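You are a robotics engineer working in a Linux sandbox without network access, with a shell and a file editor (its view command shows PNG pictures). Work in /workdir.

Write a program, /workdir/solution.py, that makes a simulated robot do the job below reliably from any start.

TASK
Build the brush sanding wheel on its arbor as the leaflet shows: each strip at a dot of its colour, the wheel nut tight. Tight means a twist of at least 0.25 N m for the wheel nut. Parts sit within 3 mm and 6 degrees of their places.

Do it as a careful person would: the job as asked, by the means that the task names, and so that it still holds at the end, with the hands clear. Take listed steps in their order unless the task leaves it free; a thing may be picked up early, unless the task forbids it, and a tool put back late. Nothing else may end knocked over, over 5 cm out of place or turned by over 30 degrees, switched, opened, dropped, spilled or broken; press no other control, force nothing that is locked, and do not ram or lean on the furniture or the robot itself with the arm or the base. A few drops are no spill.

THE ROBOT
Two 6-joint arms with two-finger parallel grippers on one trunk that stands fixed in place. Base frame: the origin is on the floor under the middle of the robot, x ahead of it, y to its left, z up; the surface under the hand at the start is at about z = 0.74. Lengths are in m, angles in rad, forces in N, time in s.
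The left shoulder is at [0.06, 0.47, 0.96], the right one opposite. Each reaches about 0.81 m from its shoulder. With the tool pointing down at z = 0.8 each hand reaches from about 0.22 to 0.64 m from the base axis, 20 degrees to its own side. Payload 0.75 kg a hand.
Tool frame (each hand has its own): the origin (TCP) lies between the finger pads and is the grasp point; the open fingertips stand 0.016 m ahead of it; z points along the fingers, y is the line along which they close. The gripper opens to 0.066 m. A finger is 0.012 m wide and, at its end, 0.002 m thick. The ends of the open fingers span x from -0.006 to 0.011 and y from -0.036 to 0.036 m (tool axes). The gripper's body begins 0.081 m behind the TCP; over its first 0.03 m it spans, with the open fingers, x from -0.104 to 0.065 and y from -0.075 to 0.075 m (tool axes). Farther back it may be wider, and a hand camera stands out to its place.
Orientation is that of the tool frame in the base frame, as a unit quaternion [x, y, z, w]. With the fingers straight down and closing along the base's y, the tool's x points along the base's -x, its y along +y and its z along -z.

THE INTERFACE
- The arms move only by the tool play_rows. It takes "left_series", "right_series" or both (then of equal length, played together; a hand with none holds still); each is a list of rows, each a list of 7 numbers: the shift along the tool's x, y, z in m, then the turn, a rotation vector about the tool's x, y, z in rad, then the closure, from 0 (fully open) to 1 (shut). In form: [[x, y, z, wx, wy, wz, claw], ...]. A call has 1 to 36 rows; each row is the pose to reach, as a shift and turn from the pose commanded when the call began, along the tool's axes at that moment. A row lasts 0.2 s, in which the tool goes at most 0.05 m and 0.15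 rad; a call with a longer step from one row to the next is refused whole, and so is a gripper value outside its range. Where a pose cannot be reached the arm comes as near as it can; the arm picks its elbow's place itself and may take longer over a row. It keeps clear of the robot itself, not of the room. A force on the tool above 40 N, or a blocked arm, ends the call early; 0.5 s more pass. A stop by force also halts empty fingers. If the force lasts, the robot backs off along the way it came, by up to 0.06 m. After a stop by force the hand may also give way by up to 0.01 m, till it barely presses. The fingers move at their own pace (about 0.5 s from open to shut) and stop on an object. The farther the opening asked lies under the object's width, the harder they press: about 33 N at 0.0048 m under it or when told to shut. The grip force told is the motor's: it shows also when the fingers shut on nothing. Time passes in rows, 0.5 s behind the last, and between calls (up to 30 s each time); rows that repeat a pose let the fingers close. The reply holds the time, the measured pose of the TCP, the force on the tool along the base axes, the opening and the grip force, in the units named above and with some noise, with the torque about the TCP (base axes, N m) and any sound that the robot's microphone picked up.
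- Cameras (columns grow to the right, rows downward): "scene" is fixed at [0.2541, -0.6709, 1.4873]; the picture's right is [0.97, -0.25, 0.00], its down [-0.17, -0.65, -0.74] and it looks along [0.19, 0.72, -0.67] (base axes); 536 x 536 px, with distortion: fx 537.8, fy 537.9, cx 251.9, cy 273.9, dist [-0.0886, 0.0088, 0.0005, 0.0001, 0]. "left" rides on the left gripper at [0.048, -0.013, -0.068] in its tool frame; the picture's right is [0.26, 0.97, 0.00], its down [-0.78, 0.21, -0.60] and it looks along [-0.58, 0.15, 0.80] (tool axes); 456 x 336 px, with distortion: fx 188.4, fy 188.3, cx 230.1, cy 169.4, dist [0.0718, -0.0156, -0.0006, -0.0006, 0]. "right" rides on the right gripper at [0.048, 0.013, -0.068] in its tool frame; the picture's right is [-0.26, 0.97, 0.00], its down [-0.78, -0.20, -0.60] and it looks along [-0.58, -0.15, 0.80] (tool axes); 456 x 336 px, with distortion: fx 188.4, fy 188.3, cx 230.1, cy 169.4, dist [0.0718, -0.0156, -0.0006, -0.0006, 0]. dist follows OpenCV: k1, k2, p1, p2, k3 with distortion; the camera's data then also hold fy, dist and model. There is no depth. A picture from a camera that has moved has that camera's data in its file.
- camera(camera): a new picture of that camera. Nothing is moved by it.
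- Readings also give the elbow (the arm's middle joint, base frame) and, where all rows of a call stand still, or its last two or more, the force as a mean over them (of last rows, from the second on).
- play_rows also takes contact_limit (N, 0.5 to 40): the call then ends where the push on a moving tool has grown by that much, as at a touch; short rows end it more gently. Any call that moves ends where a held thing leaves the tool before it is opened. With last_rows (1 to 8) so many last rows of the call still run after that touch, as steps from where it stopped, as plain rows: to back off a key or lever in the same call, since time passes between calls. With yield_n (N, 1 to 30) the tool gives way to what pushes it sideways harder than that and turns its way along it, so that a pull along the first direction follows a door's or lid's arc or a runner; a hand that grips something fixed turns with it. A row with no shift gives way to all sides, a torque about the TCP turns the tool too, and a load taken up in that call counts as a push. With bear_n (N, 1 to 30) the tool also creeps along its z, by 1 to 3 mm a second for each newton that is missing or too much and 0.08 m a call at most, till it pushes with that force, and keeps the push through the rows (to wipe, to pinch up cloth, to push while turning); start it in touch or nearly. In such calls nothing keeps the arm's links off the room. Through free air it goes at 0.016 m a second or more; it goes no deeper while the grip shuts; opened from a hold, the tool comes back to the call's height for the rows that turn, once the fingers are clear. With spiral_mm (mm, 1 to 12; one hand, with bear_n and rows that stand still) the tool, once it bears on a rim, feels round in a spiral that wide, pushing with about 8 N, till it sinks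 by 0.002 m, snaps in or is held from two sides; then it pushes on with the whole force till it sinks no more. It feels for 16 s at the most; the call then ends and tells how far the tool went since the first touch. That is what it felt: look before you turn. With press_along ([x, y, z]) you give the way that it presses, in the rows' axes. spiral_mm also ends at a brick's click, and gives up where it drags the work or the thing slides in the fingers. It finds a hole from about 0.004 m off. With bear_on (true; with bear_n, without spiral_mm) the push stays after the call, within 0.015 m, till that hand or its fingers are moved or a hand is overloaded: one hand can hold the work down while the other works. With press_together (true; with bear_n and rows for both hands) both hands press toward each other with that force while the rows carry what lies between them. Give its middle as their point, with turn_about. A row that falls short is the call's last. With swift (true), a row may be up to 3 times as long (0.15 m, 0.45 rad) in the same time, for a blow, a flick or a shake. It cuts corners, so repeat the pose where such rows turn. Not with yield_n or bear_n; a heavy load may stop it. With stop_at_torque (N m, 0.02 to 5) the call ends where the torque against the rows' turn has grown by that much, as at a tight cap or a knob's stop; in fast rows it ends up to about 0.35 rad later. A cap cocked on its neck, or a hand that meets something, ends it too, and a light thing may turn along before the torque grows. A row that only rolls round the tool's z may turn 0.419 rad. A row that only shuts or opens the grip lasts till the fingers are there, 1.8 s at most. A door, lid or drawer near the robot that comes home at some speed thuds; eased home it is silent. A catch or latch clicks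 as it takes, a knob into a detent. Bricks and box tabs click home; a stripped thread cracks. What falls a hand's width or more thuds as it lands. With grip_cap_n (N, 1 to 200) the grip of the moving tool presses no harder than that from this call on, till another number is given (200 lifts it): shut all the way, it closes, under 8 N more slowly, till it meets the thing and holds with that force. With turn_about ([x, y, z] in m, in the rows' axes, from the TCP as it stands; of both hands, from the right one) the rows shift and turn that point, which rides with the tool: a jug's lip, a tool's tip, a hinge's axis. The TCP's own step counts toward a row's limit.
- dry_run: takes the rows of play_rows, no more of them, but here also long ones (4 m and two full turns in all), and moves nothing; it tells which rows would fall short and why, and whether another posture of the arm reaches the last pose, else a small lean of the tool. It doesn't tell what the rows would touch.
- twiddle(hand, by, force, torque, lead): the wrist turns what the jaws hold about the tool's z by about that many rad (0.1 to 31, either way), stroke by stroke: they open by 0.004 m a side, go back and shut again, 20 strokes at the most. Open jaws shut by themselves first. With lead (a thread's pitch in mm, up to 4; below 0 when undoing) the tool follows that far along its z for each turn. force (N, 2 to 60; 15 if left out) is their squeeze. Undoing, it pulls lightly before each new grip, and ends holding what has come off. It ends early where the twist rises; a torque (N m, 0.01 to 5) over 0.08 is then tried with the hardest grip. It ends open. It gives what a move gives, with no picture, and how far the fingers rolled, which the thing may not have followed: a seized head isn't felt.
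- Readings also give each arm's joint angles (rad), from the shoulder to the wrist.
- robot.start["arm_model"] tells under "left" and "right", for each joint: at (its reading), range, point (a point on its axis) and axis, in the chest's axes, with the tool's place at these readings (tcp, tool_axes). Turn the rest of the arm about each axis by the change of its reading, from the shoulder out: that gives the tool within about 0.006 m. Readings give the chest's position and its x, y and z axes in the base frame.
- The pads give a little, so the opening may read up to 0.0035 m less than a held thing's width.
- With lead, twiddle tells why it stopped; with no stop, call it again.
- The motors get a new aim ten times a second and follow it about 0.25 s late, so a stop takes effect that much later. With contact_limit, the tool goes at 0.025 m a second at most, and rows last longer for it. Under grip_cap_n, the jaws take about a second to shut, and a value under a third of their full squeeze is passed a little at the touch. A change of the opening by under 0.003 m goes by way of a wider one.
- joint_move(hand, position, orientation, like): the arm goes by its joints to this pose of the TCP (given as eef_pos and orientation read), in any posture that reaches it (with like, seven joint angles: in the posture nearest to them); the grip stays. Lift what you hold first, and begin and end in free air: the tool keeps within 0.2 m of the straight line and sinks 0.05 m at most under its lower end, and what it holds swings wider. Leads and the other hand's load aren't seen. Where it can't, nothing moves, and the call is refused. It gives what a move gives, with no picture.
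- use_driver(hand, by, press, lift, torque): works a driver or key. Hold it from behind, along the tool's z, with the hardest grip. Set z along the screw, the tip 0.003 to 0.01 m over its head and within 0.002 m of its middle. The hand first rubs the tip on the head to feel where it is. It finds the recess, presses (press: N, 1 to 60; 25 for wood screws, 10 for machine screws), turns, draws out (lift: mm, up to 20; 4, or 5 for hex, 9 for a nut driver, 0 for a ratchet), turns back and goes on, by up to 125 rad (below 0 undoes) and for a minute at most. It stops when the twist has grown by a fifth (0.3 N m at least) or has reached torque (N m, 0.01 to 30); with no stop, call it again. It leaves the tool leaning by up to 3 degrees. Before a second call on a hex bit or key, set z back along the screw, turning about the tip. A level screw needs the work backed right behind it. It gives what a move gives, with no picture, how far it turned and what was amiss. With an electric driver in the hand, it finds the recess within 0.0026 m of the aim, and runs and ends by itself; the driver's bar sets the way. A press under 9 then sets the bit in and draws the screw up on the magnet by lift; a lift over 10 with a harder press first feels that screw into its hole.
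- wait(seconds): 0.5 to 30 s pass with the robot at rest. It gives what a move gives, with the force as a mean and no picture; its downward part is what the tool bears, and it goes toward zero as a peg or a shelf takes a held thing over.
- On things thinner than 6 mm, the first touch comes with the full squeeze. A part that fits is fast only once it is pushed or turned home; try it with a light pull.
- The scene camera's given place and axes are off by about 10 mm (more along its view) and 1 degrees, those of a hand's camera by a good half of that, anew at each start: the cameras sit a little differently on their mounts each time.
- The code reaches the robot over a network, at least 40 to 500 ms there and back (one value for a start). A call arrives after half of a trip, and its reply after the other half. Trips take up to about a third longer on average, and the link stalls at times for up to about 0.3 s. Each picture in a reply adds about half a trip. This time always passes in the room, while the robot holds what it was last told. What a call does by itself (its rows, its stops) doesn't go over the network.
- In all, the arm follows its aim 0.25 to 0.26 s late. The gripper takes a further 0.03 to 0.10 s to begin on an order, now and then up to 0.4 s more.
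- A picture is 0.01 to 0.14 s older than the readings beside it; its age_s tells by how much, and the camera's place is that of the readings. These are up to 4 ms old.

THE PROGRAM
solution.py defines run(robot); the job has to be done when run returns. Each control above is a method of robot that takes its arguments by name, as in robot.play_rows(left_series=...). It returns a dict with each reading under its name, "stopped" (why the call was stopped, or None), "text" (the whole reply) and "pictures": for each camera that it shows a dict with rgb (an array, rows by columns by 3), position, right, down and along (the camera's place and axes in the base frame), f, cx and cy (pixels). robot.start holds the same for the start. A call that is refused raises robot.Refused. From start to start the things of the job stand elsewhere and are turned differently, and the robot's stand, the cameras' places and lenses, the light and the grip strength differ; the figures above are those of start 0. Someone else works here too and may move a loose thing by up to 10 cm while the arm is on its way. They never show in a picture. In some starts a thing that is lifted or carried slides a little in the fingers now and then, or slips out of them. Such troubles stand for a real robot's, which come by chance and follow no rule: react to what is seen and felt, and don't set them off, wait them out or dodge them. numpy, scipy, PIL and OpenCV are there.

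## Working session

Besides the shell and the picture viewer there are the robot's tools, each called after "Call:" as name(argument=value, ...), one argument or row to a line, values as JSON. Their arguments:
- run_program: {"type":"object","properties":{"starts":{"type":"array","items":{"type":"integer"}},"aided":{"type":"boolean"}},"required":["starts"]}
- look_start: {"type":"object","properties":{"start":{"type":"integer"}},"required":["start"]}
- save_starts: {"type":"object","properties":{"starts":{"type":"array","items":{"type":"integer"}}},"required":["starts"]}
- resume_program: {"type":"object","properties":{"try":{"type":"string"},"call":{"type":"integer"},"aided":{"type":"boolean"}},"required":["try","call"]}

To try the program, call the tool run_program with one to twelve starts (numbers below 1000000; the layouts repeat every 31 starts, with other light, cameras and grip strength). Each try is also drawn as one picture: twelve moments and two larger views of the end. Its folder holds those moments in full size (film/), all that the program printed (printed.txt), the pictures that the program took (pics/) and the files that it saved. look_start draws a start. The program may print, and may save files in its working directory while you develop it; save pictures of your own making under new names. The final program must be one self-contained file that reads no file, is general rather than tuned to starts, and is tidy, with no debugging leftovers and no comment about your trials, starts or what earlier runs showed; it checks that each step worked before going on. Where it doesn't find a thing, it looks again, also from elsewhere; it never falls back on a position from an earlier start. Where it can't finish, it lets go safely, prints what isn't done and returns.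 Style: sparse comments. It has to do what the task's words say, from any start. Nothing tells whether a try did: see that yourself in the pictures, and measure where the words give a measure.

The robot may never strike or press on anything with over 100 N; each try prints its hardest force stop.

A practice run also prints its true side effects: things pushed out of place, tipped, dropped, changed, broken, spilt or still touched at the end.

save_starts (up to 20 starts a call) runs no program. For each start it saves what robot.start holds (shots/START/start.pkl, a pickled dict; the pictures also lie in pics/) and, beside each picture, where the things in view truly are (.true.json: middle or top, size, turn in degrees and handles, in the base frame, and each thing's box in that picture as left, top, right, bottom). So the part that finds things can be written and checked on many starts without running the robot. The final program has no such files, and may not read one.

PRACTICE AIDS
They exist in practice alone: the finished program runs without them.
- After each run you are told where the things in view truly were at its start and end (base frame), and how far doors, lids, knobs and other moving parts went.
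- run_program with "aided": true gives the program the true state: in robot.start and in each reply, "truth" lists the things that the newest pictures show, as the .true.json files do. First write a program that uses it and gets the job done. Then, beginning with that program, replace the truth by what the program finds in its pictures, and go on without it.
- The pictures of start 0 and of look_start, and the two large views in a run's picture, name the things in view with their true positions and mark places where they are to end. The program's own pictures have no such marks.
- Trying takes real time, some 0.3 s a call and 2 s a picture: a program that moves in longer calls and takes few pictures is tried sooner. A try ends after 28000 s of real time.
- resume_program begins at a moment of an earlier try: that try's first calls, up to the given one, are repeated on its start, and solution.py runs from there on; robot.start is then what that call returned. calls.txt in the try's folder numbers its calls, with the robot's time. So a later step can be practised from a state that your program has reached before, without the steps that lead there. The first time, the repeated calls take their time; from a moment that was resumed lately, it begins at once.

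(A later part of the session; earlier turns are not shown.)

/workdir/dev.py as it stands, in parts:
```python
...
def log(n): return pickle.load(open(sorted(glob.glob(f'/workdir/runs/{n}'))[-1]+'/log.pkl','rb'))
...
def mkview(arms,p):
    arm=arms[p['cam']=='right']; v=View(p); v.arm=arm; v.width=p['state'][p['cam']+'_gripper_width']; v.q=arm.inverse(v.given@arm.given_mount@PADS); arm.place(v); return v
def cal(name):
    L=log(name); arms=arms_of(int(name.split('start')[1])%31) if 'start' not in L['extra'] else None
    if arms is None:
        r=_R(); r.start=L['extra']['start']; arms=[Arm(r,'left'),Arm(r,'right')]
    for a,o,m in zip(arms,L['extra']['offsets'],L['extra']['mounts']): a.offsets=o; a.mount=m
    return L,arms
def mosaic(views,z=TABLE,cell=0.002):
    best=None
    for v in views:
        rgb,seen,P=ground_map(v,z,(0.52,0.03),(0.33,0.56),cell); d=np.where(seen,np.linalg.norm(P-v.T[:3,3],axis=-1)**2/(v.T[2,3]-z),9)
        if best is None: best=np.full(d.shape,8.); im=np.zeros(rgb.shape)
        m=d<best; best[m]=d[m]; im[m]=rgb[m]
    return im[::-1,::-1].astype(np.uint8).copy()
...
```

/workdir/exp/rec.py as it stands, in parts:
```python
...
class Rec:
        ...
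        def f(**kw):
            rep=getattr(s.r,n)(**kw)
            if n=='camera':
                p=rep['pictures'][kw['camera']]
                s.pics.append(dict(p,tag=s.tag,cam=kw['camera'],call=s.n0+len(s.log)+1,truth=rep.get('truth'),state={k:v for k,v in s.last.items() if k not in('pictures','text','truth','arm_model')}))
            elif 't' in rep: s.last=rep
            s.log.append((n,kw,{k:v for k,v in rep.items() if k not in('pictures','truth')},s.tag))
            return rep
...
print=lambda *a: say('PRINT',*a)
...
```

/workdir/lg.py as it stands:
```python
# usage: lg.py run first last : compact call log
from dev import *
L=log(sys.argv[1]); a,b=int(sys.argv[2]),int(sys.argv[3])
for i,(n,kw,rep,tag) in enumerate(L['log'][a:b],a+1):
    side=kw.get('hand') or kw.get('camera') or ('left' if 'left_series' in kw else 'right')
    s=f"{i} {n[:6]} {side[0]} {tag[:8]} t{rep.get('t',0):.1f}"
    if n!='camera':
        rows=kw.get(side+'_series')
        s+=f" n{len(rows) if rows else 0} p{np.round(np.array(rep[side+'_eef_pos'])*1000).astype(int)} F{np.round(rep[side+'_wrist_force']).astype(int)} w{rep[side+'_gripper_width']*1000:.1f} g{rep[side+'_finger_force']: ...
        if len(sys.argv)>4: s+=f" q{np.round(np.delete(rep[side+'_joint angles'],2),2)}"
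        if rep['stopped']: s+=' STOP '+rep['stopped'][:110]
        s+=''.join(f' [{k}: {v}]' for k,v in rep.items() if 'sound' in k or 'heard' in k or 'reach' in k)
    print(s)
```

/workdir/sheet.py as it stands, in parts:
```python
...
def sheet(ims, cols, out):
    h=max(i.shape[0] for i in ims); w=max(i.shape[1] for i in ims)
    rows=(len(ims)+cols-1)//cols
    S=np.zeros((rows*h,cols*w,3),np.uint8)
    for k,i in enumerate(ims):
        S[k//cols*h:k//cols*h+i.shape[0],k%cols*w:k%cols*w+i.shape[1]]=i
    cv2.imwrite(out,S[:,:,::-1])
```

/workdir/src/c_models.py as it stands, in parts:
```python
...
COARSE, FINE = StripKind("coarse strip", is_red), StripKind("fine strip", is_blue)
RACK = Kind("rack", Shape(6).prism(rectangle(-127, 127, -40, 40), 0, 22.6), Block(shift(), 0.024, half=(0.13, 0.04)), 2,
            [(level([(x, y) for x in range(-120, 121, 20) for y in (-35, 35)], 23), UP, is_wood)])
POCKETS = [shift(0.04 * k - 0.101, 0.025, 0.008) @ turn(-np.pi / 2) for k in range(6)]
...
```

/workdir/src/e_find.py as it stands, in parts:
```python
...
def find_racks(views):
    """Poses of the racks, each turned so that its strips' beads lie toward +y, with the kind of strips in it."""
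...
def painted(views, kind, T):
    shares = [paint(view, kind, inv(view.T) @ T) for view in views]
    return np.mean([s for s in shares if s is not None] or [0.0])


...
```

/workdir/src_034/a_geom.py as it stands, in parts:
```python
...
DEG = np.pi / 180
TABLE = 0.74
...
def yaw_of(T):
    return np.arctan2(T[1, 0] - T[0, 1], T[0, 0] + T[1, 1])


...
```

```bash
cd /workdir && sed -n 1,70p runs/035_start1007/out.txt | cut -c1-170; cat sheet.py; ls runs/034_start1007/pics | grep png | sed -n 75,100p | tr '\n' ' '
```

```text
PRINT Looking again: the racks of strips are not found.
== checkpoint stock call 134 t 244.2
hub [603.1 -87.4 739.9 -16]
flange [545.6 166.1 739.5 -0]
flange [407.1 105.6 740.3 -0]
wheel nut [354.2 -13.5 739.4 74]
spacer collar [436.2 -215.1 739.7 -0]
rack [519.1 365.8 740.0 -14]
rack [648.0 -284.2 740.0 -14]
plate [524.7 30.7 740.0 -0] [array([ 18.2,   1.9,  -4.2, -35.9,  -8.2,  29.7]), array([-12.2,  -2. ,  -0.2,  26. ,  12.6, -44.3])]
>attempt spacer collar . . @134 t244
 >slide_on spacer collar @134 t244
  >get_at spacer collar @134 t244
  >route spacer collar . 0.1352 @134 t244
   = (1.512 right g(0,40) [0.0 0.0 0.0 120] [524.7 30.7 754.0 -140] 0)
  >pick right spacer collar g(0,40) [0.0 0.0 0.0 120] @134 t244
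   see#64 spacer collar 0.86 95 [-0.  -1.  -1.1  2.8 -6.1  0. ]
   miss [ 0.1  1.1 -0.1]
  >check_hold right @143 t296
   held#65 2 best 0.89 [ -0.2   0.    0.7  -0.8 -13.5   0. ]
  >enter right [524.7 30.7 844.2 -140] 0.0007 True @145 t298
   miss [-1.2 -1.  -2.1]
   miss [-0.3 -0.7 -1.6]
   miss [-0.9 -0.3 -0.8]
   miss [-1.2 -0.6 -1.5]
   >sunk right [524.7 30.7 844.2 -140] @150 t320
    = 0.004133
   >sunk right [524.7 30.7 844.2 -140] @151 t323
    = 0.00884
   = True
 >is_seated spacer collar @154 t332
  see#66 spacer collar 0.47 95 [ 0.7  0.2  0.3 13.7 16.9  0.1]
  = True
== checkpoint s1 call 155 t 332.2
>attempt flange . . @155 t332
 >slide_on flange @155 t332
  >get_at flange @155 t332
  >route flange . 0.1192 @155 t332
   = (0.7859 left g(0,35) [0.0 0.0 0.0 110] [524.7 30.7 770.0 120] 0)
  >pick left flange g(0,35) [0.0 0.0 0.0 110] @155 t332
   see#67 flange 0.83 91 [-0.4 -1.  -0.2  1.1 -2.7 -0. ]
   miss [ 0.4  0.8 -0.4]
  >check_hold left @164 t361
   held#68 1 best 0.82 [ 0.4 -0.2 -1.4  0.4 30.5  0. ]
  >enter left [524.7 30.7 844.2 120] 0.0007 True @166 t363
   miss [-0.8  0.8 -2.6]
   miss [-0.8  0.5 -1.3]
   miss [-0.9 -0.5 -0.2]
   miss [ 0.   0.2 -0.3]
   >sunk left [524.7 30.7 844.2 120] @171 t385
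    = 0.004805
   >sunk left [524.7 30.7 844.2 120] @172 t388
    = 0.009691
   = True
 >is_seated flange @175 t395
  see#69 flange 0.64 93 [-0.5 -0.3 -0.7 -5.7  3.4 -0.1]
  = True
== checkpoint f2 call 176 t 395.3
>keep_handy flange @176 t395
 >get_at flange @176 t395
>keep_handy wheel nut @176 t395
 >get_at wheel nut @176 t395
>attempt hub . . @176 t395
 >slide_on hub @176 t395
  >get_at hub @176 t395
  >route hub . 0.1092 @176 t395
   = (1.203 right g(44,35) [0.0 0.0 0.0 180] [524.7 30.7 780.0 180] 0)
  >pick right hub g(44,35) [0.0 0.0 0.0 180] @176 t395
   see#70 hub 0.84 437 [ 1.1  0.2 -0.1  3.2 -1.   1.2]
   miss [-0.6 -0.1 -0.6]
import sys, pickle, numpy as np, cv2
def sheet(ims, cols, out):
    h=max(i.shape[0] for i in ims); w=max(i.shape[1] for i in ims)
    rows=(len(ims)+cols-1)//cols
    S=np.zeros((rows*h,cols*w,3),np.uint8)
    for k,i in enumerate(ims):
        S[k//cols*h:k//cols*h+i.shape[0],k%cols*w:k%cols*w+i.shape[1]]=i
    cv2.imwrite(out,S[:,:,::-1])
241_left.png 246_right.png 250_left.png 253_right.png 256_right.png 258_right.png 262_left.png 265_right.png 268_right.png 275_right.png 286_right.png 290_left.png 298_left.png 308_left.png 315_left.png 320_left.png 329_left.png 333_left.png 339_left.png 348_left.png 355_left.png 359_left.png 368_left.png 371_left.png 377_left.png 387_left.png 
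```

```bash
cd /workdir && sed -n 1,110p runs/035_start1008/out.txt | cut -c1-170
```

```text
== checkpoint stock call 68 t 106.0
hub [616.7 142.7 739.7 17]
flange [491.7 152.7 739.3 -0]
flange [545.3 -84.8 739.5 -0]
wheel nut None
spacer collar [387.3 135.5 739.6 0]
rack [449.9 359.5 740.0 -9]
rack [496.7 -291.9 740.0 -24]
plate [524.5 32.0 739.7 0] [array([ 10.5,  -5.2,   6.3, -24.6,  -3.9, -50.3]), array([ 26.6,  -1.4,   1. , -55.4, -14.2,  20.1])]
>attempt spacer collar . . @68 t106
 >slide_on spacer collar @68 t106
  >get_at spacer collar @68 t106
  >route spacer collar . 0.1352 @68 t106
   = (1.113 left g(0,40) [0.0 0.0 0.0 50] [524.5 32.0 753.7 110] 0)
  >pick left spacer collar g(0,40) [0.0 0.0 0.0 50] @68 t106
   see#32 spacer collar 0.73 95 [  0.3   0.2  -1.6  -1.7 -16.5  -0. ]
   miss [ 0.4  1.2 -0.5]
  >check_hold left @76 t151
   held#33 2 best 0.89 [ 0.9 -0.1  0.9 -3.7 -7.2 -0. ]
  >enter left [524.5 32.0 843.9 110] 0.0007 True @78 t152
   miss [-1.4 -0.2 -2.4]
   miss [-1.2  0.4 -1.6]
   miss [ 0.5  0.1 -0.4]
   >sunk left [524.5 32.0 843.9 110] @82 t169
    = 0.003575
   >sunk left [524.5 32.0 843.9 110] @83 t172
    = 0.01106
   = True
  >regain @85 t178
  ! Stopped the left arm stopped in row 3 (left hand): the force on the tool passed its limit at 40 N (the readings are from after the stop); the commanded pose is now th
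PRINT Trying again: the left arm stopped in row 3 (left hand): the force on the tool passed its limit at 40 N (the readings are from after the stop); the commanded pose i
 >is_seated spacer collar @86 t179
  see#34 spacer collar 0.73 92 [-1.4 -0.5 -0.7 -7.   9.3 -1. ]
  = True
== checkpoint s1 call 87 t 179.3
>attempt flange . . @87 t179
 >slide_on flange @87 t179
  >get_at flange @87 t179
  >route flange . 0.1192 @87 t179
   = (1.656 right g(0,40) [0.0 0.0 0.0 -170] [524.5 32.0 769.7 -140] 0)
  >pick right flange g(0,40) [0.0 0.0 0.0 -170] @87 t179
   see#35 flange 0.23 91 [-13.5   1.3   0.3   1.1  -4.6  -0. ]
   ! Lost the flange is not where it was
  ! Lost the flange is not where it was
PRINT Trying again: the flange is not where it was.
 >slide_on flange @91 t194
  >get_at flange @91 t194
   >search flange @91 t194
    >spot . flange @97 t206
     spotted 3 False
     = False
    >spot . flange @143 t270
     spotted 25 (array([349.2, -62. , 743.6]), 'up', array([-0.,  0., 10.]), 'x', array([10., -0., -0.]))
     = True
    >spot . flange @151 t298
     spotted 3 (array([351.7, -59.8, 742.5]), 'up', array([-0.,  0., 10.]), 'x', array([10., -0., -0.]))
     = True
  >route flange . 0.1192 @151 t298
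   = (2.782 left g(0,35) [0.0 0.0 0.0 90] [524.5 32.0 769.7 120] 0)
  >pick left flange g(0,35) [0.0 0.0 0.0 90] @151 t298
   see#64 flange 0.00 93 [ 1.   1.7 -0.  -0.  -0.4 -0. ]
   ! Lost the flange is not where it was
  ! Lost the flange is not where it was
PRINT Trying again: the flange is not where it was.
 >slide_on flange @155 t311
  >get_at flange @155 t311
   >search flange @155 t311
    >spot . flange @164 t343
     spotted 3 (array([324.6,  -9.1, 745.4]), 'up', array([-0.,  0., 10.]), 'x', array([10., -0., -0.]))
     = True
  >route flange . 0.1192 @164 t343
   = (0.6714 left g(0,35) [0.0 0.0 0.0 60] [524.5 32.0 769.7 120] 0)
  >pick left flange g(0,35) [0.0 0.0 0.0 60] @164 t343
   see#68 flange 0.75 93 [  1.2  -0.7  -2.9  -6.1 -10.5   0. ]
   miss [0.  0.1 0.3]
  >check_hold left @173 t370
   held#69 1 best 0.81 [ 0.9 -0.3  0.6 -1.6 -8.   0. ]
  >enter left [524.5 32.0 843.9 120] 0.0007 True @175 t372
   miss [-0.5 -0.5  0.1]
   >sunk left [524.5 32.0 843.9 120] @177 t380
    = 0.006007
   >sunk left [524.5 32.0 843.9 120] @177 t380
    = 0.006007
   = True
 >is_seated flange @180 t387
  see#70 flange 0.60 91 [-1.1 -0.1 -0.7 -7.   1.5 -0. ]
  = True
== checkpoint f2 call 181 t 387.4
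>keep_handy flange @181 t387
 >get_at flange @181 t387
>keep_handy wheel nut @181 t387
 >get_at wheel nut @181 t387
  >search wheel nut @181 t387
   >spot . wheel nut @226 t451
    spotted 22 (array([544.7, -79.5, 751.9]), 'up', array([ 0.,  0., 10.]), 'x', array([4.5, 8.9, 0. ]))
    = True
   >spot . wheel nut @232 t469
    spotted 3 (array([544.6, -80.1, 751.3]), 'up', array([-0.,  0., 10.]), 'x', array([ 4.5,  8.9, -0. ]))
    = True
>attempt hub . . @232 t469
 >slide_on hub @232 t469
  >get_at hub @232 t469
  >route hub . 0.1092 @232 t469
   = (0.3938 left g(15,30) [0.0 0.0 0.0 120] [524.5 32.0 779.7 120] 0)
  >pick left hub g(15,30) [0.0 0.0 0.0 120] @232 t469
   see#96 hub 0.80 416 [ 0.4  0.5 -0.4 -1.8  3.2 -6.4]
   miss [-0.5  0.5 -1.4]
  >check_hold left @241 t496
   held#97 3 best 0.90 [ 0.7 -0.   0.4 -3.6 13.6  5.4]
  >enter left [524.5 32.0 843.9 120] 0.0007 False @243 t497
```

```bash
cd /workdir && ls runs/034_start1007/pics | grep png | tr '\n' ' ' | cut -c800-1500; python3 - <<'E'
import cv2,numpy as np,glob
from sheet import sheet
d='runs/034_start1007/'
fs=[f for f in sorted(glob.glob(d+'pics/*.png')) if 170<=int(f.split('/')[-1][:3])<=232]
print(fs)
ims=[cv2.resize(cv2.imread(f)[:,:,::-1],None,fx=0.8,fy=0.8) for f in fs[:9]]
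sheet(ims,3,'v/a.png')
E
python3 lg.py 035_start1007 175 190
```

```text
45_right.png 147_right.png 149_right.png 153_left.png 155_left.png 158_left.png 160_left.png 162_left.png 167_right.png 174_right.png 186_right.png 191_left.png 197_left.png 207_left.png 212_right.png 241_left.png 246_right.png 250_left.png 253_right.png 256_right.png 258_right.png 262_left.png 265_right.png 268_right.png 275_right.png 286_right.png 290_left.png 298_left.png 308_left.png 315_left.png 320_left.png 329_left.png 333_left.png 339_left.png 348_left.png 355_left.png 359_left.png 368_left.png 371_left.png 377_left.png 387_left.png 394_left.png 399_left.png 408_left.png 411_left.png 419_left.png 427_left.png 433_left.png 438_left.png 446_left.png 449_left.png 457_left.png 461_left.pn
['runs/034_start1007/pics/174_right.png', 'runs/034_start1007/pics/186_right.png', 'runs/034_start1007/pics/191_left.png', 'runs/034_start1007/pics/197_left.png', 'runs/034_start1007/pics/207_left.png', 'runs/034_start1007/pics/212_right.png']
176 camera l is_seate t0.0
177 play_r l pick t402.4 n23 p[ 306  517 1002] F[8 2 0] w66.0 g0
178 play_r r pick t407.5 n22 p[575 -94 834] F[-13 -10   4] w66.0 g0
179 play_r r pick t409.9 n8 p[582 -93 824] F[-15 -10   3] w66.0 g0
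180 camera r pick t0.0
181 play_r r pick t414.9 n19 p[601 -80 791] F[-18 -12   3] w66.0 g0
182 play_r r pick t416.5 n1 p[602 -80 791] F[-2 -2  5] w57.6 g33
183 play_r r pick t418.5 n6 p[599 -82 821] F[  3   2 -12] w57.6 g34
184 play_r r slide_on t420.9 n8 p[522  37 928] F[-20 -23  -7] w57.6 g33
185 play_r r slide_on t423.2 n8 p[523  35 911] F[8 9 1] w57.6 g33
186 camera r check_ho t0.0
187 play_r r slide_on t424.6 n1 p[524  34 907] F[11 11  0] w57.6 g33
188 play_r r enter t429.1 n19 p[523  35 896] F[-6 -6  0] w57.6 g33
189 play_r r enter t433.7 n19 p[523  36 896] F[2 2 1] w57.6 g33
190 play_r r enter t438.4 n19 p[524  36 900] F[1 2 2] w57.6 g33
```

View /workdir/v/a.png

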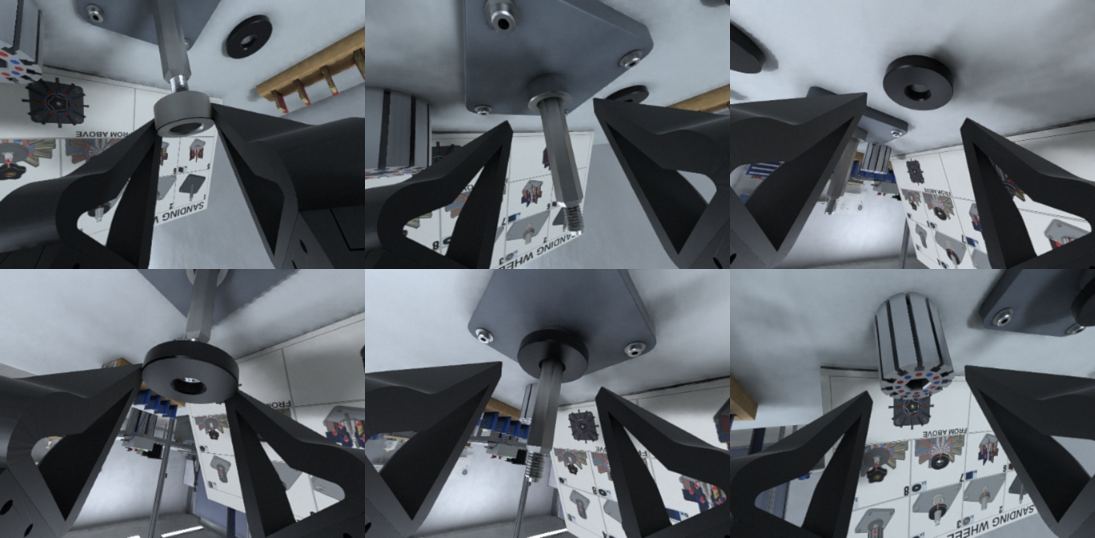

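```bash
cd /workdir && python3 lg.py 035_start1007 177 187 q; cat > m40.py <<'E'
from dev import *
rows=[]
for d in sorted(glob.glob('runs/03[35]_*'))+sorted(glob.glob('runs/032_*')):
    try: L=pickle.load(open(d+'/log.pkl','rb'))
    except Exception: continue
    for i,(n,kw,rep,tag) in enumerate(L['log']):
        if n!='play_rows': continue
        side='left' if 'left_series' in kw else 'right'
        q=np.delete(rep[side+'_joint angles'],2); F=np.array(rep[side+'_wrist_force'])
        rows.append((q[2],np.linalg.norm(F),q[4],rep[side+'_eef_pos'][2],bool(rep['stopped'] and 'force' in rep['stopped']),tag,d,i+1))
        if rows[-1][4]: print(d,i+1,tag,q.round(2),rep[side+'_eef_pos'],F)
A=np.array([r[:4] for r in rows])
for a,b in zip(np.arange(0.3,1.6,0.1),np.arange(0.4,1.7,0.1)):
    k=(A[:,0]>=a)&(A[:,0]<b)
    if k.any(): print('%.1f'%a,k.sum(),np.percentile(A[k,1],[50,90,99,100]).round(0))
E
python3 m40.py
```

```text
178 play_r r pick t407.5 n22 p[575 -94 834] F[-13 -10   4] w66.0 g0 q[ 0.66  0.78  1.25 -0.19  0.5   0.3 ]
179 play_r r pick t409.9 n8 p[582 -93 824] F[-15 -10   3] w66.0 g0 q[ 0.65  0.82  1.21 -0.19  0.5   0.3 ]
180 camera r pick t0.0
181 play_r r pick t414.9 n19 p[601 -80 791] F[-18 -12   3] w66.0 g0 q[ 0.65  0.96  1.05 -0.16  0.52  0.27]
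182 play_r r pick t416.5 n1 p[602 -80 791] F[-2 -2  5] w57.6 g33 q[ 0.65  0.97  1.04 -0.16  0.52  0.27]
183 play_r r pick t418.5 n6 p[599 -82 821] F[  3   2 -12] w57.6 g34 q[ 0.65  0.91  1.04 -0.14  0.6   0.24]
184 play_r r slide_on t420.9 n8 p[522  37 928] F[-20 -23  -7] w57.6 g33 q[ 0.84  0.9   0.69 -0.05  0.95  0.1 ]
185 play_r r slide_on t423.2 n8 p[523  35 911] F[8 9 1] w57.6 g33 q[ 0.84  0.9   0.74 -0.05  0.89  0.1 ]
186 camera r check_ho t0.0
187 play_r r slide_on t424.6 n1 p[524  34 907] F[11 11  0] w57.6 g33 q[ 0.84  0.91  0.76 -0.07  0.87  0.12]
runs/033_start44 175 is_caught [ 0.6   0.84  0.92 -0.05  0.86  0.08] [0.6073, 0.1091, 0.8832] [ 2.4 -2.1  4. ]
runs/035_start1008 85 slide_on [ 0.64  0.94  1.22  0.84  0.51 -1.15] [0.5276, 0.0319, 0.7734] [ 4.5 -1.7  0.7]
0.4 2 [10. 16. 17. 17.]
0.5 148 [22. 28. 32. 33.]
0.6 1324 [22. 26. 32. 40.]
0.7 602 [10. 25. 31. 33.]
0.8 763 [ 8. 24. 29. 39.]
0.9 715 [ 6. 21. 26. 28.]
1.0 706 [ 6. 22. 26. 28.]
1.1 863 [ 7. 20. 23. 25.]
1.2 694 [ 9. 19. 21. 25.]
1.3 466 [13. 18. 20. 21.]
1.4 320 [12. 16. 19. 20.]
1.5 329 [11. 16. 18. 18.]
```

```bash
cd /workdir && cat > m40.py <<'E'
from dev import *
rows=[]
for d in sorted(glob.glob('runs/03[235]_*')):
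    try: L=pickle.load(open(d+'/log.pkl','rb'))
    except Exception: continue
    prev={}
    for i,(n,kw,rep,tag) in enumerate(L['log']):
        if n!='play_rows': continue
        side='left' if 'left_series' in kw else 'right'
        q=np.delete(rep[side+'_joint angles'],2); F=np.array(rep[side+'_wrist_force'])
        R=np.array(kw[side+'_series']); sp=np.linalg.norm(np.diff(np.r_[np.zeros((1,3)),R[:,:3]],axis=0),axis=1)[-1]*1000
        dq=q-prev.get(side,q); prev[side]=q
        if np.linalg.norm(F)>31: rows.append((np.linalg.norm(F),d[5:],i+1,side[0],tag,q.round(2)[1:3],dq.round(2)[1:3],F.round(0),round(sp),round(rep[side+'_gripper_width']*1000)))
for r in sorted(rows,key=lambda r:-r[0])[:32]: print('%.0f'%r[0],*r[1:])
E
python3 m40.py; grep -h -o "stopped in row.*" runs/0[23]*/out.txt | cut -c1-90 | sed 's/row [0-9]*/row/' | sort | uniq -c
```

```text
40 033_start23 572 l is_caught [1.06 0.68] [ 0.04 -0.07] [-29.  25.  10.] 1 6
39 033_start44 564 l is_caught [0.88 0.84] [ 0.03 -0.05] [-32.  20.  10.] 1 6
35 033_start44 262 l slot_in [0.95 0.64] [0.   0.03] [ 31. -16.   1.] 1 53
35 033_start9 588 l stroke [1.06 0.65] [-0.01  0.03] [-28.  20.   4.] 1 42
34 033_start18 551 l stroke [1.04 0.64] [ 0.   -0.01] [-28.  19.   5.] 1 42
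34 035_start1001 576 l stroke [1.06 0.64] [-0.02  0.04] [-28.  18.   4.] 1 42
34 033_start43 148 l slot_in [0.98 0.61] [-0.02  0.05] [ 18. -28.  -2.] 6 53
33 033_start43 146 l slot_in [1.01 0.55] [0.   0.03] [ 17. -28.  -0.] 1 53
33 033_start37 531 l stroke [1.03 0.66] [0. 0.] [-27.  18.   5.] 0 42
33 033_start41 226 l slot_in [0.94 0.68] [-0.05  0.11] [ 18. -28.  -1.] 7 54
33 033_start37 186 l slot_in [0.96 0.65] [-0.01  0.04] [ 19. -27.  -2.] 6 53
33 035_start1001 135 l slot_in [0.98 0.58] [0.   0.03] [ 28. -17.   1.] 1 54
33 033_start45 314 l slot_in [0.92 0.71] [-0.01  0.07] [ 20. -26.  -0.] 4 53
32 033_start23 562 l slot_in [0.99 0.69] [0.   0.04] [ 22. -24.  -2.] 4 6
32 035_start1001 521 l stroke [1.05 0.63] [-0.01  0.02] [-27.  18.   4.] 1 42
32 033_start37 551 l stroke [1.04 0.66] [ 0.01 -0.01] [-27.  18.   5.] 0 42
32 035_start1010 311 l slot_in [0.97 0.64] [-0.01  0.08] [ 28. -16.  -1.] 3 54
32 033_start9 619 l screw_down [1.   0.66] [-0.07  0.03] [ 17. -27.  -3.] 8 66
32 033_start43 315 l slot_in [1.02 0.55] [0.01 0.02] [ 27. -17.  -2.] 1 54
32 033_start25 303 r slot_in [0.89 0.76] [-0.03  0.06] [16. 27. -1.] 6 53
32 033_start37 263 l slot_in [0.92 0.64] [-0.01  0.06] [ 27. -16.   0.] 1 53
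32 035_start1001 198 l slot_in [0.94 0.74] [-0.03  0.07] [ 16. -27.  -2.] 8 54
31 033_start37 612 l screw_down [0.97 0.73] [-0.06  0.04] [ 18. -26.  -4.] 10 66
31 033_start25 156 l slot_in [1.   0.55] [-0.01  0.05] [ 15. -28.   0.] 1 53
31 035_start1007 184 r slide_on [0.9  0.69] [-0.01 -0.35] [-20. -23.  -7.] 32 58
31 033_start9 548 l stroke [1.05 0.65] [-0.02  0.05] [-27.  16.   3.] 1 42
31 033_start11 619 l stroke [1.05 0.6 ] [-0.01  0.02] [-25.  18.   4.] 3 42
31 033_start9 568 l stroke [1.06 0.63] [-0.01  0.02] [-26.  17.   4.] 1 42
31 035_start1001 592 l screw_down [0.99 0.69] [-0.07  0.04] [ 17. -26.  -3.] 10 66
31 033_start11 305 l slot_in [0.98 0.6 ] [-0.    0.06] [ 27. -16.  -1.] 1 53
31 033_start37 187 l slot_in [0.94 0.75] [-0.02  0.1 ] [ 18. -26.  -1.] 3 53
31 035_start1001 424 l slot_in [0.82 0.81] [-0.01  0.02] [ 20. -24.   0.] 22 54
      3 stopped in row (left hand): the force on the tool passed its limit at 40 N (the reading
      4 stopped in row (left hand): the force on the tool passed its limit at 40 N (the readings
      3 stopped in row (right hand): the force on the tool passed its limit at 40 N (the readin
     31 stopped in row (right hand): the force on the tool passed its limit at 40 N (the reading
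```

```bash
cd /workdir && cat > m41.py <<'E'
from dev import *
L,arms=cal('035_start1007')
V=[mkview(arms,p) for p in L['pics'][:64]]
for vs in (V[:32],V[32:64]):
    for T,k in find_racks(vs):
        near=[v for v in vs if np.linalg.norm(v.T[:3,3]-T[:3,3])<0.42]
        print(k.name,T[:2,3],yaw_of(T)/DEG,len(near),[[round(sum(painted(near,kind,T@R@p) for p in POCKETS),2) for kind in (COARSE,FINE)] for R in RACK.turns])
    print()
sheet([mosaic(V[:32],TABLE+0.015),mosaic(V[32:],TABLE+0.015)],2,'v/a.png')
E
python3 m41.py; cat src/c_models.py | sed -n 1,303p
```

```text
coarse strip [0.519 0.366] -13.88678205342497 14 [[np.float64(5.4), np.float64(2.24)], [np.float64(1.57), np.float64(0.67)]]

coarse strip [0.519 0.366] -13.936502476837097 14 [[np.float64(5.4), np.float64(1.88)], [np.float64(1.57), np.float64(0.62)]]
fine strip [ 0.648 -0.284] -13.764759166235587 9 [[np.float64(1.64), np.float64(4.84)], [np.float64(0.5), np.float64(1.34)]]

# ---------------------------------------------------------------- shapes

def finger_shape(opening):
    """Outline of both fingers as the hand camera sees them; the frame is centred on the fingertips' width."""
    s = Shape(1.5)
    facing = np.array([50.0, 0, -50])
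    for side in (-1, 1):
        m, o = np.array([1, side, 1]), np.array([0, side * opening / MM / 2, 0])
        for a, b, out, weight in (([4.1, -0.07, 16], [-4.1, -0.07, 16], [0, 0, 1], 3),
                                  ([-5.5, 0, 14], [-23.7, 5.1, -35], [-1, -1, 0], 1),
                                  ([5.2, 2.96, 14], [11.2, 15.78, -16], [1, 1, 0], 1)):
            s.edge(a * m + o, b * m + o, out * m + facing, out * m - facing, dark=1, weight=weight)
        blade = [[4.8, 0, 16], [-4.8, 0, 16], [4.8, 2.1, 16], [-4.8, 2.1, 16],
                 [-27.5, 6.1, -45], [24, 6.1, -45], [17, 28.2, -45], [-17, 28.2, -45]]
        root = [[x, y, z] for x in (-28, 27) for y, z in ((5, -30), (45, -30), (8, -70), (50, -70))]
        s.solids += [hull((np.array(part) * m + o) * MM) for part in (blade, root)]
    return s


def rounded_square(half, radius, n=5):
    return np.concatenate([circle(radius, 4 * n, k * np.pi / 2)[:n + 1] + circle((half - radius) * 2 ** 0.5, 4, np.pi / 4)[k]
                           for k in range(4)])


def ring_shape(radius, bore, height, chamfer, dark=0):
    profile = np.array([(bore, 0), (radius - chamfer, 0), (radius, chamfer), (radius, height - chamfer),
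                        (radius - chamfer, height), (bore, height), (bore, 0)])
    normals = unit(np.diff(profile, axis=0))[:, ::-1] * [1, -1]
    s = Shape(9)
    for i, (r, z) in enumerate(profile[1:-1]):
        n = 40 if r > bore else 20
        for a in np.arange(n) * 2 * np.pi / n:
            ends = [r / np.cos(np.pi / n) * heading(a + side * np.pi / n) + z * UP for side in (-1, 1)]
            s.edge(*ends, *(out * heading(a) + up * UP for out, up in normals[i:i + 2]), smooth=i < 3, dark=dark)
    s.spacing = 3
    s.solid(circle(radius - chamfer - 0.3, 24), 0.3, height - 0.3)
    return s.prism(circle(radius, 72), chamfer, height - chamfer, "s", solid=False, dark=dark)


PLATE_RIM, PLATE_TOP, HEX_TOP, STUD_TOP = 12.4 * MM, 14 * MM, 104.2 * MM, 124.2 * MM
SLOT_RADIUS, DOT_RADIUS, STRIP_HEIGHT = 22.1 * MM, 15.5 * MM, 60 * MM
NUT_TOP = 23.75 * MM


def star(radius):
    a = np.arange(40) * np.pi / 4
    return circle(1, 40) * (radius + 2.7 * np.cos(a) + 0.15 * np.cos(2 * a))[:, None]


def plate_shape():
    s = Shape(4).prism(rounded_square(60, 12.5), 0, PLATE_RIM / MM)
    s.prism(circle(17 / 3 ** 0.5, 6), PLATE_TOP / MM, HEX_TOP / MM, "ts")
    return s.prism(circle(5, 16), HEX_TOP / MM, STUD_TOP / MM, "ts")


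def hub_shape(mounted=False):
    """The x axis points to a corner of the bore, where a blue dot lies. Once mounted, only the top counts."""
    s = Shape(3)
    slot = np.array([[28.95, -1.72], [24.7, -1.72], [24.7, -3.3], [19.5, -3.3], [19.5, 3.3], [24.7, 3.3], [24.7, 1.72],
                     [28.95, 1.72], [28.47, 5.53], [27.42, 9.44]])
    turns = [rot_z(k * np.pi / 6)[:2, :2].T for k in range(12)]
    for R in turns:
        s.prism((circle(2.57, 8) + [DOT_RADIUS / MM, 0]) @ R, 0, 60, "t", solid=False, inner=True)
    s.prism(np.concatenate([slot @ R for R in turns]), 0, 60, "t" if mounted else "tb", solid=False, inner=True)
    if mounted:
        return s.prism(circle(17 / 3 ** 0.5, 6), 60, 64.2, "").prism(circle(5, 12), 64.2, 84.2, "")
    s.prism(circle(11.3, 6)[::-1], 0, 60, "tb", solid=False, inner=True)
    s.spacing = 6
    for R, side in itertools.product(turns, (-1, 1)):
        foot = np.r_[[28.95, 1.72 * side] @ R, 0]
        s.edge(foot, foot + 60 * UP, np.r_[[0, -side] @ R, 0], unit(foot), inner=True, weight=0.5)
    s.spacing = 4
    return s.prism(circle(28.9, 36), 0, 60, weight=0.6)


def nut_shape():
    """The black knob shows only by its outline; the brass bush stands out on top."""
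    s = Shape(5).prism(star(20.95), 10.9, 23.2, "tb", solid=False, dark=1)
    s.spacing = 3.3
    s.prism(star(21.2), 11.9, 22.2, "s", solid=False, dark=1)
    s.rows[:, 12] = 1
    s.prism(circle(12.85, 24), 0.5, 10.9, "s", dark=1)
    s.solid(circle(18.2, 10, np.pi / 5), 11.2, 22.9)
    s.solid(circle(23.1, 5), 11.2, 22.9)
    s.spacing = 5
    s.prism(circle(12.85, 24), 0, 10.9, "b", solid=False, dark=1)
    return s.prism(circle(8.1, 20), 23.2, NUT_TOP / MM, "t", solid=False, weight=1.5)


def strip_shape():
    """Origin under the bead, x toward the brush; the cloth faces -y."""
    bead, neck, holder = rectangle(-2.2, 2.2, -2.85, 2.85), rectangle(2.2, 7.7, -1.4, 1.4), rectangle(7.7, 17, -3.55, 3.55)
    profile = np.array([bead[0], bead[1], neck[0], neck[1], *holder, neck[2], neck[3], bead[2], bead[3]])
    s = Shape(2).prism(profile, 3, 60, "ts", solid=False).prism(holder, 0, 60, "b")
    s.prism(rectangle(-1.3, 1.3, -1.95, 1.95), 0, 3, "b")
    s.solid(bead, 3, 60)
    s.solid(neck, 0, 60)
    s.spacing = 3
    return s.prism(np.array([[17, -3.15], [52.8, -3.15], [50.8, 2.85], [17, 2.85]]), 0.5, 59, weight=0.6)


def leaflet_shape():
    s, corners = Shape(10), np.array([[0, -220, 1], [0, 220, 1], [139, 220, 246], [139, -220, 246]], float)
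    face = unit(np.cross(corners[3] - corners[0], corners[1] - corners[0]))
    for a, b in zip(corners, np.roll(corners, -1, 0)):
        s.edge(a, b, face, unit(np.cross(face, b - a)))
    return s


PLATE, LEAFLET = plate_shape(), leaflet_shape()


# ---------------------------------------------------------------- kinds of parts

def is_red(c):
    return c[..., 0] > 1.45 * np.maximum(c[..., 1], c[..., 2]) + 0.02


def is_blue(c):
    return (c[..., 2] > 1.3 * c[..., 0] + 0.02) & (c[..., 2] > 1.1 * c[..., 1])


def is_wood(c):
    return (c[..., 0] > 1.3 * c[..., 2] + 0.02) & (c[..., 1] > 1.12 * c[..., 2]) & (c[..., 0] < 1.6 * c[..., 1])


def is_dark(c):
    return c.max(-1) < 0.5


def is_grey(c):
    return (c.min(-1) > 0.3) & (c.max(-1) < 1.25 * c.min(-1))


class Block:
    """An obstacle: a rounded rectangle in its frame's xy plane, filled between two heights."""

    def __init__(self, T, top, radius=0.0, half=(0.0, 0.0), bottom=0.0):
        self.T, self.top, self.radius, self.half, self.bottom = T, top, radius, np.array(half), bottom

    def at(self, T):
        return Block(T @ self.T, self.top, self.radius, self.half, self.bottom)

    def distance(self, P):
        L = apply(inv(self.T), P)
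        beside = np.abs(L[..., :2]) - self.half
        side = np.linalg.norm(np.maximum(beside, 0), axis=-1) + np.minimum(beside.max(-1), 0) - self.radius
        over = np.maximum(L[..., 2] - self.top, self.bottom - L[..., 2])
        return np.where((side > 0) & (over > 0), np.hypot(side, over), np.maximum(side, over))

    def ridge(self):
        """Centres and radius of balls along the top of a slim block, which could pass between a hand's points."""
        girth = self.radius + self.half[1]
        xs = np.linspace(-1, 1, 1 + int(self.half[0] / 0.0035)) * max(self.half[0] - girth, 0) if girth < 0.012 else ()
        return [(*apply(self.T, (x, 0, self.top - girth)), girth) for x in xs]

    def surface(self):
        around = circle(1, 12, np.pi / 12)
        outline = np.r_[self.radius * around + np.sign(around) * self.half, [(0, 0)]]
        return apply(self.T, [(x, y, z) for x, y in outline for z in np.linspace(self.bottom, self.top, 3)])


class Grasp:
    """The tool's pose in a part's frame, the width pinched, how little the hold is liked, and how far to press down."""

    def __init__(self, tip, toward, lean, width, cost=0.0, press=0.0):
        self.T = pose(leaning(toward, lean), tip) @ shift(z=-TIP)
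        self.width, self.opening, self.cost, self.press = width, min(width + 0.022, OPEN), cost, press


class Kind:
    """A sort of part: edges, bulk, symmetry, coloured spots (points in mm, normal, test), top outline and grasps."""

    def __init__(self, name, shape, block, folds, spots, outline=None, grasps=()):
        self.name, self.shape, self.block, self.spots, self.outline, self.grasps = name, shape, block, spots, outline, grasps
        self.round = folds > 12
        self.turns = np.array([turn(2 * np.pi * k / folds) for k in range(folds)])
        self.points = block.surface()
        self.middle = apply(block.T, [0, 0, block.top / 2])
        self.rests, self.lying_grasps = [shift(-self.middle[0])], []

    def ups(self, T):
        return [T[:3, :3] @ rest[2, :3] for rest in self.rests]

    def settled(self, T):
        """T turned about the thing's middle into the way of resting that it is near to, if any."""
        up = max(self.ups(T), key=lambda up: up[2])
        middle = apply(T, self.middle)
        return shift(*middle) @ righting(up) @ shift(*-middle) @ T if up[2] > 0.985 else T


class RollerKind(Kind):
    """A cylinder, which may come to lie on its side or on its head. lines: what it shows from above as it lies (mm)."""

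    def __init__(self, *description, lines):
        super().__init__(*description)
        self.lines, radius = lines, self.block.radius
        self.rests.append(pose(rot_y(np.pi / 2), radius * UP) @ shift(*-self.middle))
        self.lying_grasps = [Grasp(self.middle + 0.007 * leaning(toward, lean)[:, 2], toward, lean, 2 * radius, 1)
                             for toward in np.arange(0, 359 / len(self.turns), 15) * DEG
                             for lean in np.array([60, 70, 82, 98, 112, 125, 140]) * DEG]

    def ups(self, T):
        return [T[:3, 2], -T[:3, 2], unit(UP - T[2, 2] * T[:3, 2])]


def round_grasps(width, floor, beyond, liked, toward=0.0, aside=0.0):
    """Pinches across the axis: the fingertips' lowest corner is at the floor's height, and so far beyond the axis."""
    return [Grasp(rot_z(toward) @ [-beyond, aside, floor + 4.8 * MM * np.sin(lean)], toward, lean, width, abs(lean - liked))
            for lean in np.arange(10, 56, 5) * DEG]


def level(points, z):
    return np.c_[points, np.full(len(points), z)]


class StripKind(Kind):
    """A brush strip, which stands on its foot or lies on either face."""

    def __init__(self, name, colour):
        faces = [(np.array([(x, y, z) for x in xs for z in range(8, 60, 11)], float), np.sign(y) * np.array([0, 1, 0]), test)
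                 for xs, y, test in (((12, 25, 42), -3.6, colour), ((12,), 3.6, colour), ((28, 42), 3, is_wood))]
        top = level([(0, 0), (10, 0), (12, 0), (14, 0)], 60), UP, colour
        tips = level([(x, 0.5) for x in range(22, 47, 6)], 59), UP, is_wood
        back = np.array([(-2.2, 0, z) for z in range(8, 60, 11)]), np.array([-1, 0, 0]), colour
        super().__init__(name, strip_shape(), Block(shift(0.0252), STRIP_HEIGHT, half=(0.0274, 0.0036)), 1,
                         faces + [top, tips, back], grasps=self.standing_grasps())
        self.colour, self.lying_grasps = colour, self.flat_grasps()
        self.rests += [pose(rot_x(side * np.pi / 2), 0.0035 * UP) @ shift(*-self.middle) for side in (-1, 1)]

    @staticmethod
    def standing_grasps():
        """From end to end with the hand beside the strip, or across the holder with the hand over the bead or the brush."""
        def grasp(x, toward, lean, width, cost):
            return Grasp(np.array([x, 0, 0.051]) + 0.009 * leaning(toward, lean)[:, 2], toward, lean, width, cost)

        leans = np.arange(10, 56, 5) * DEG
        return ([grasp(0.0252, side * np.pi / 2, lean, 0.0535, abs(lean - 0.5) + 3 * max(lean - 0.75, 0))
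                 for side in (-1, 1) for lean in leans] +
                [grasp(0.012, toward, lean, 0.0063, cost + abs(lean - 0.5) + 4 * max(lean - 0.75, 0))
                 for toward, cost in ((np.pi, 2.6), (0, 3.5)) for lean in leans])

    @staticmethod
    def flat_grasps():
        """From end to end, with the fingertips down at the face that the strip lies on."""
        return [Grasp(np.array([0.0252, side * (4.8 * abs(np.cos(lean)) - 3.2) * MM, z]), side * np.pi / 2, lean, 0.0535,
                      1 + abs(lean - 1.1) + 30 * (0.044 - z), press=4 * MM)
                for side in (-1, 1) for lean in np.array([56, 63, 70, 80, 95, 110, 125, 140]) * DEG for z in (0.044, 0.02)]

    @staticmethod
    def skin():
        """Points on a strip about its middle, their normals times their areas, and which lie on bristles."""
        half, points, normals = np.array([27.4, 3.3, 30]) * MM, [], []
        for axis, side in itertools.product(range(3), (-1, 1)):
            ticks = [[side] if k == axis else [0] if k == 1 else np.arange(-5, 6, 2) / 6 for k in range(3)]
            face = list(itertools.product(*ticks))
            points += face
            normals += [np.eye(3)[axis] * side * 4 * half.prod() / half[axis] / len(face)] * len(face)
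        points, normals = np.array(points) * half, np.array(normals)
        return points, normals, (points[:, 0] > -0.008) & (normals[:, 1] >= 0)


OPEN, TIP = 0.066, 16 * MM
COLLAR = RollerKind("spacer collar", ring_shape(18, 11.15, 16, 0.5), Block(shift(), 0.016, 0.018), 36,
                    [(level(circle(14.2, 12), 16), UP, is_grey)], [circle(17.8), circle(10.5)],
                    round_grasps(0.036, 2.5 * MM, 7 * MM, 0.7), lines=[rectangle(-8, 8, -18, 18)])
FLANGE = Kind("flange", ring_shape(28.8, 11.2, 10, 0.7, 1), Block(shift(), 0.010, 0.029), 36,
              [(level(circle(r, 12), 10), UP, is_dark) for r in (16, 25)], [circle(28.7), circle(10.5)],
              round_grasps(0.058, 1.5 * MM, 6 * MM, 0.6))
HUB = RollerKind("hub", hub_shape(), Block(shift(), 0.060, 0.029), 6,
                 [(level(circle(15.5, 6, start), 60), UP, test) for start, test in ((0, is_blue), (np.pi / 6, is_red))],
                 [circle(28.9), circle(10.5)],
                 [g for k in range(4) for g in round_grasps(0.058, 32 * MM, 8 * MM, 0.5, k * 15 * DEG)],
                 lines=[np.array([[-30.0, y], [30, y]]) for y in range(-20, 21, 4)])
WHEEL = Kind("wheel", hub_shape(True), HUB.block, 6, HUB.spots)
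NUT = Kind("wheel nut", nut_shape(), Block(shift(), 0.024, 0.024), 5,
           [(level(circle(6.6, 10), NUT_TOP / MM), UP, is_wood)], [star(21.1)],
           [g for side in (-1, 1) for g in round_grasps(0.043, 8 * MM, 6 * MM, 0.7, (36 + 18 * side) * DEG, 2 * side * MM)])
COARSE, FINE = StripKind("coarse strip", is_red), StripKind("fine strip", is_blue)
RACK = Kind("rack", Shape(6).prism(rectangle(-127, 127, -40, 40), 0, 22.6), Block(shift(), 0.024, half=(0.13, 0.04)), 2,
            [(level([(x, y) for x in range(-120, 121, 20) for y in (-35, 35)], 23), UP, is_wood)])
POCKETS = [shift(0.04 * k - 0.101, 0.025, 0.008) @ turn(-np.pi / 2) for k in range(6)]


class Thing:
    """A part at pose T (None while unknown or in a hand); held is its pose in the tool's frame, goal where it is headed."""

    def __init__(self, kind, T=None):
        self.kind, self.T, self.held = kind, T, None
        self.last_place, self.rack, self.goal, self.fitted = None, None, None, False

    def lose(self):
        if self.T is not None:
            self.last_place, self.T = self.T[:3, 3], None

    def block(self):
        return self.kind.block.at(self.T)

    def fallen(self):
        return self.T is not None and tilt_of(self.T) > 0.3

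    def grasps(self):
        return self.kind.grasps + self.kind.lying_grasps if self.fallen() else self.kind.grasps
```

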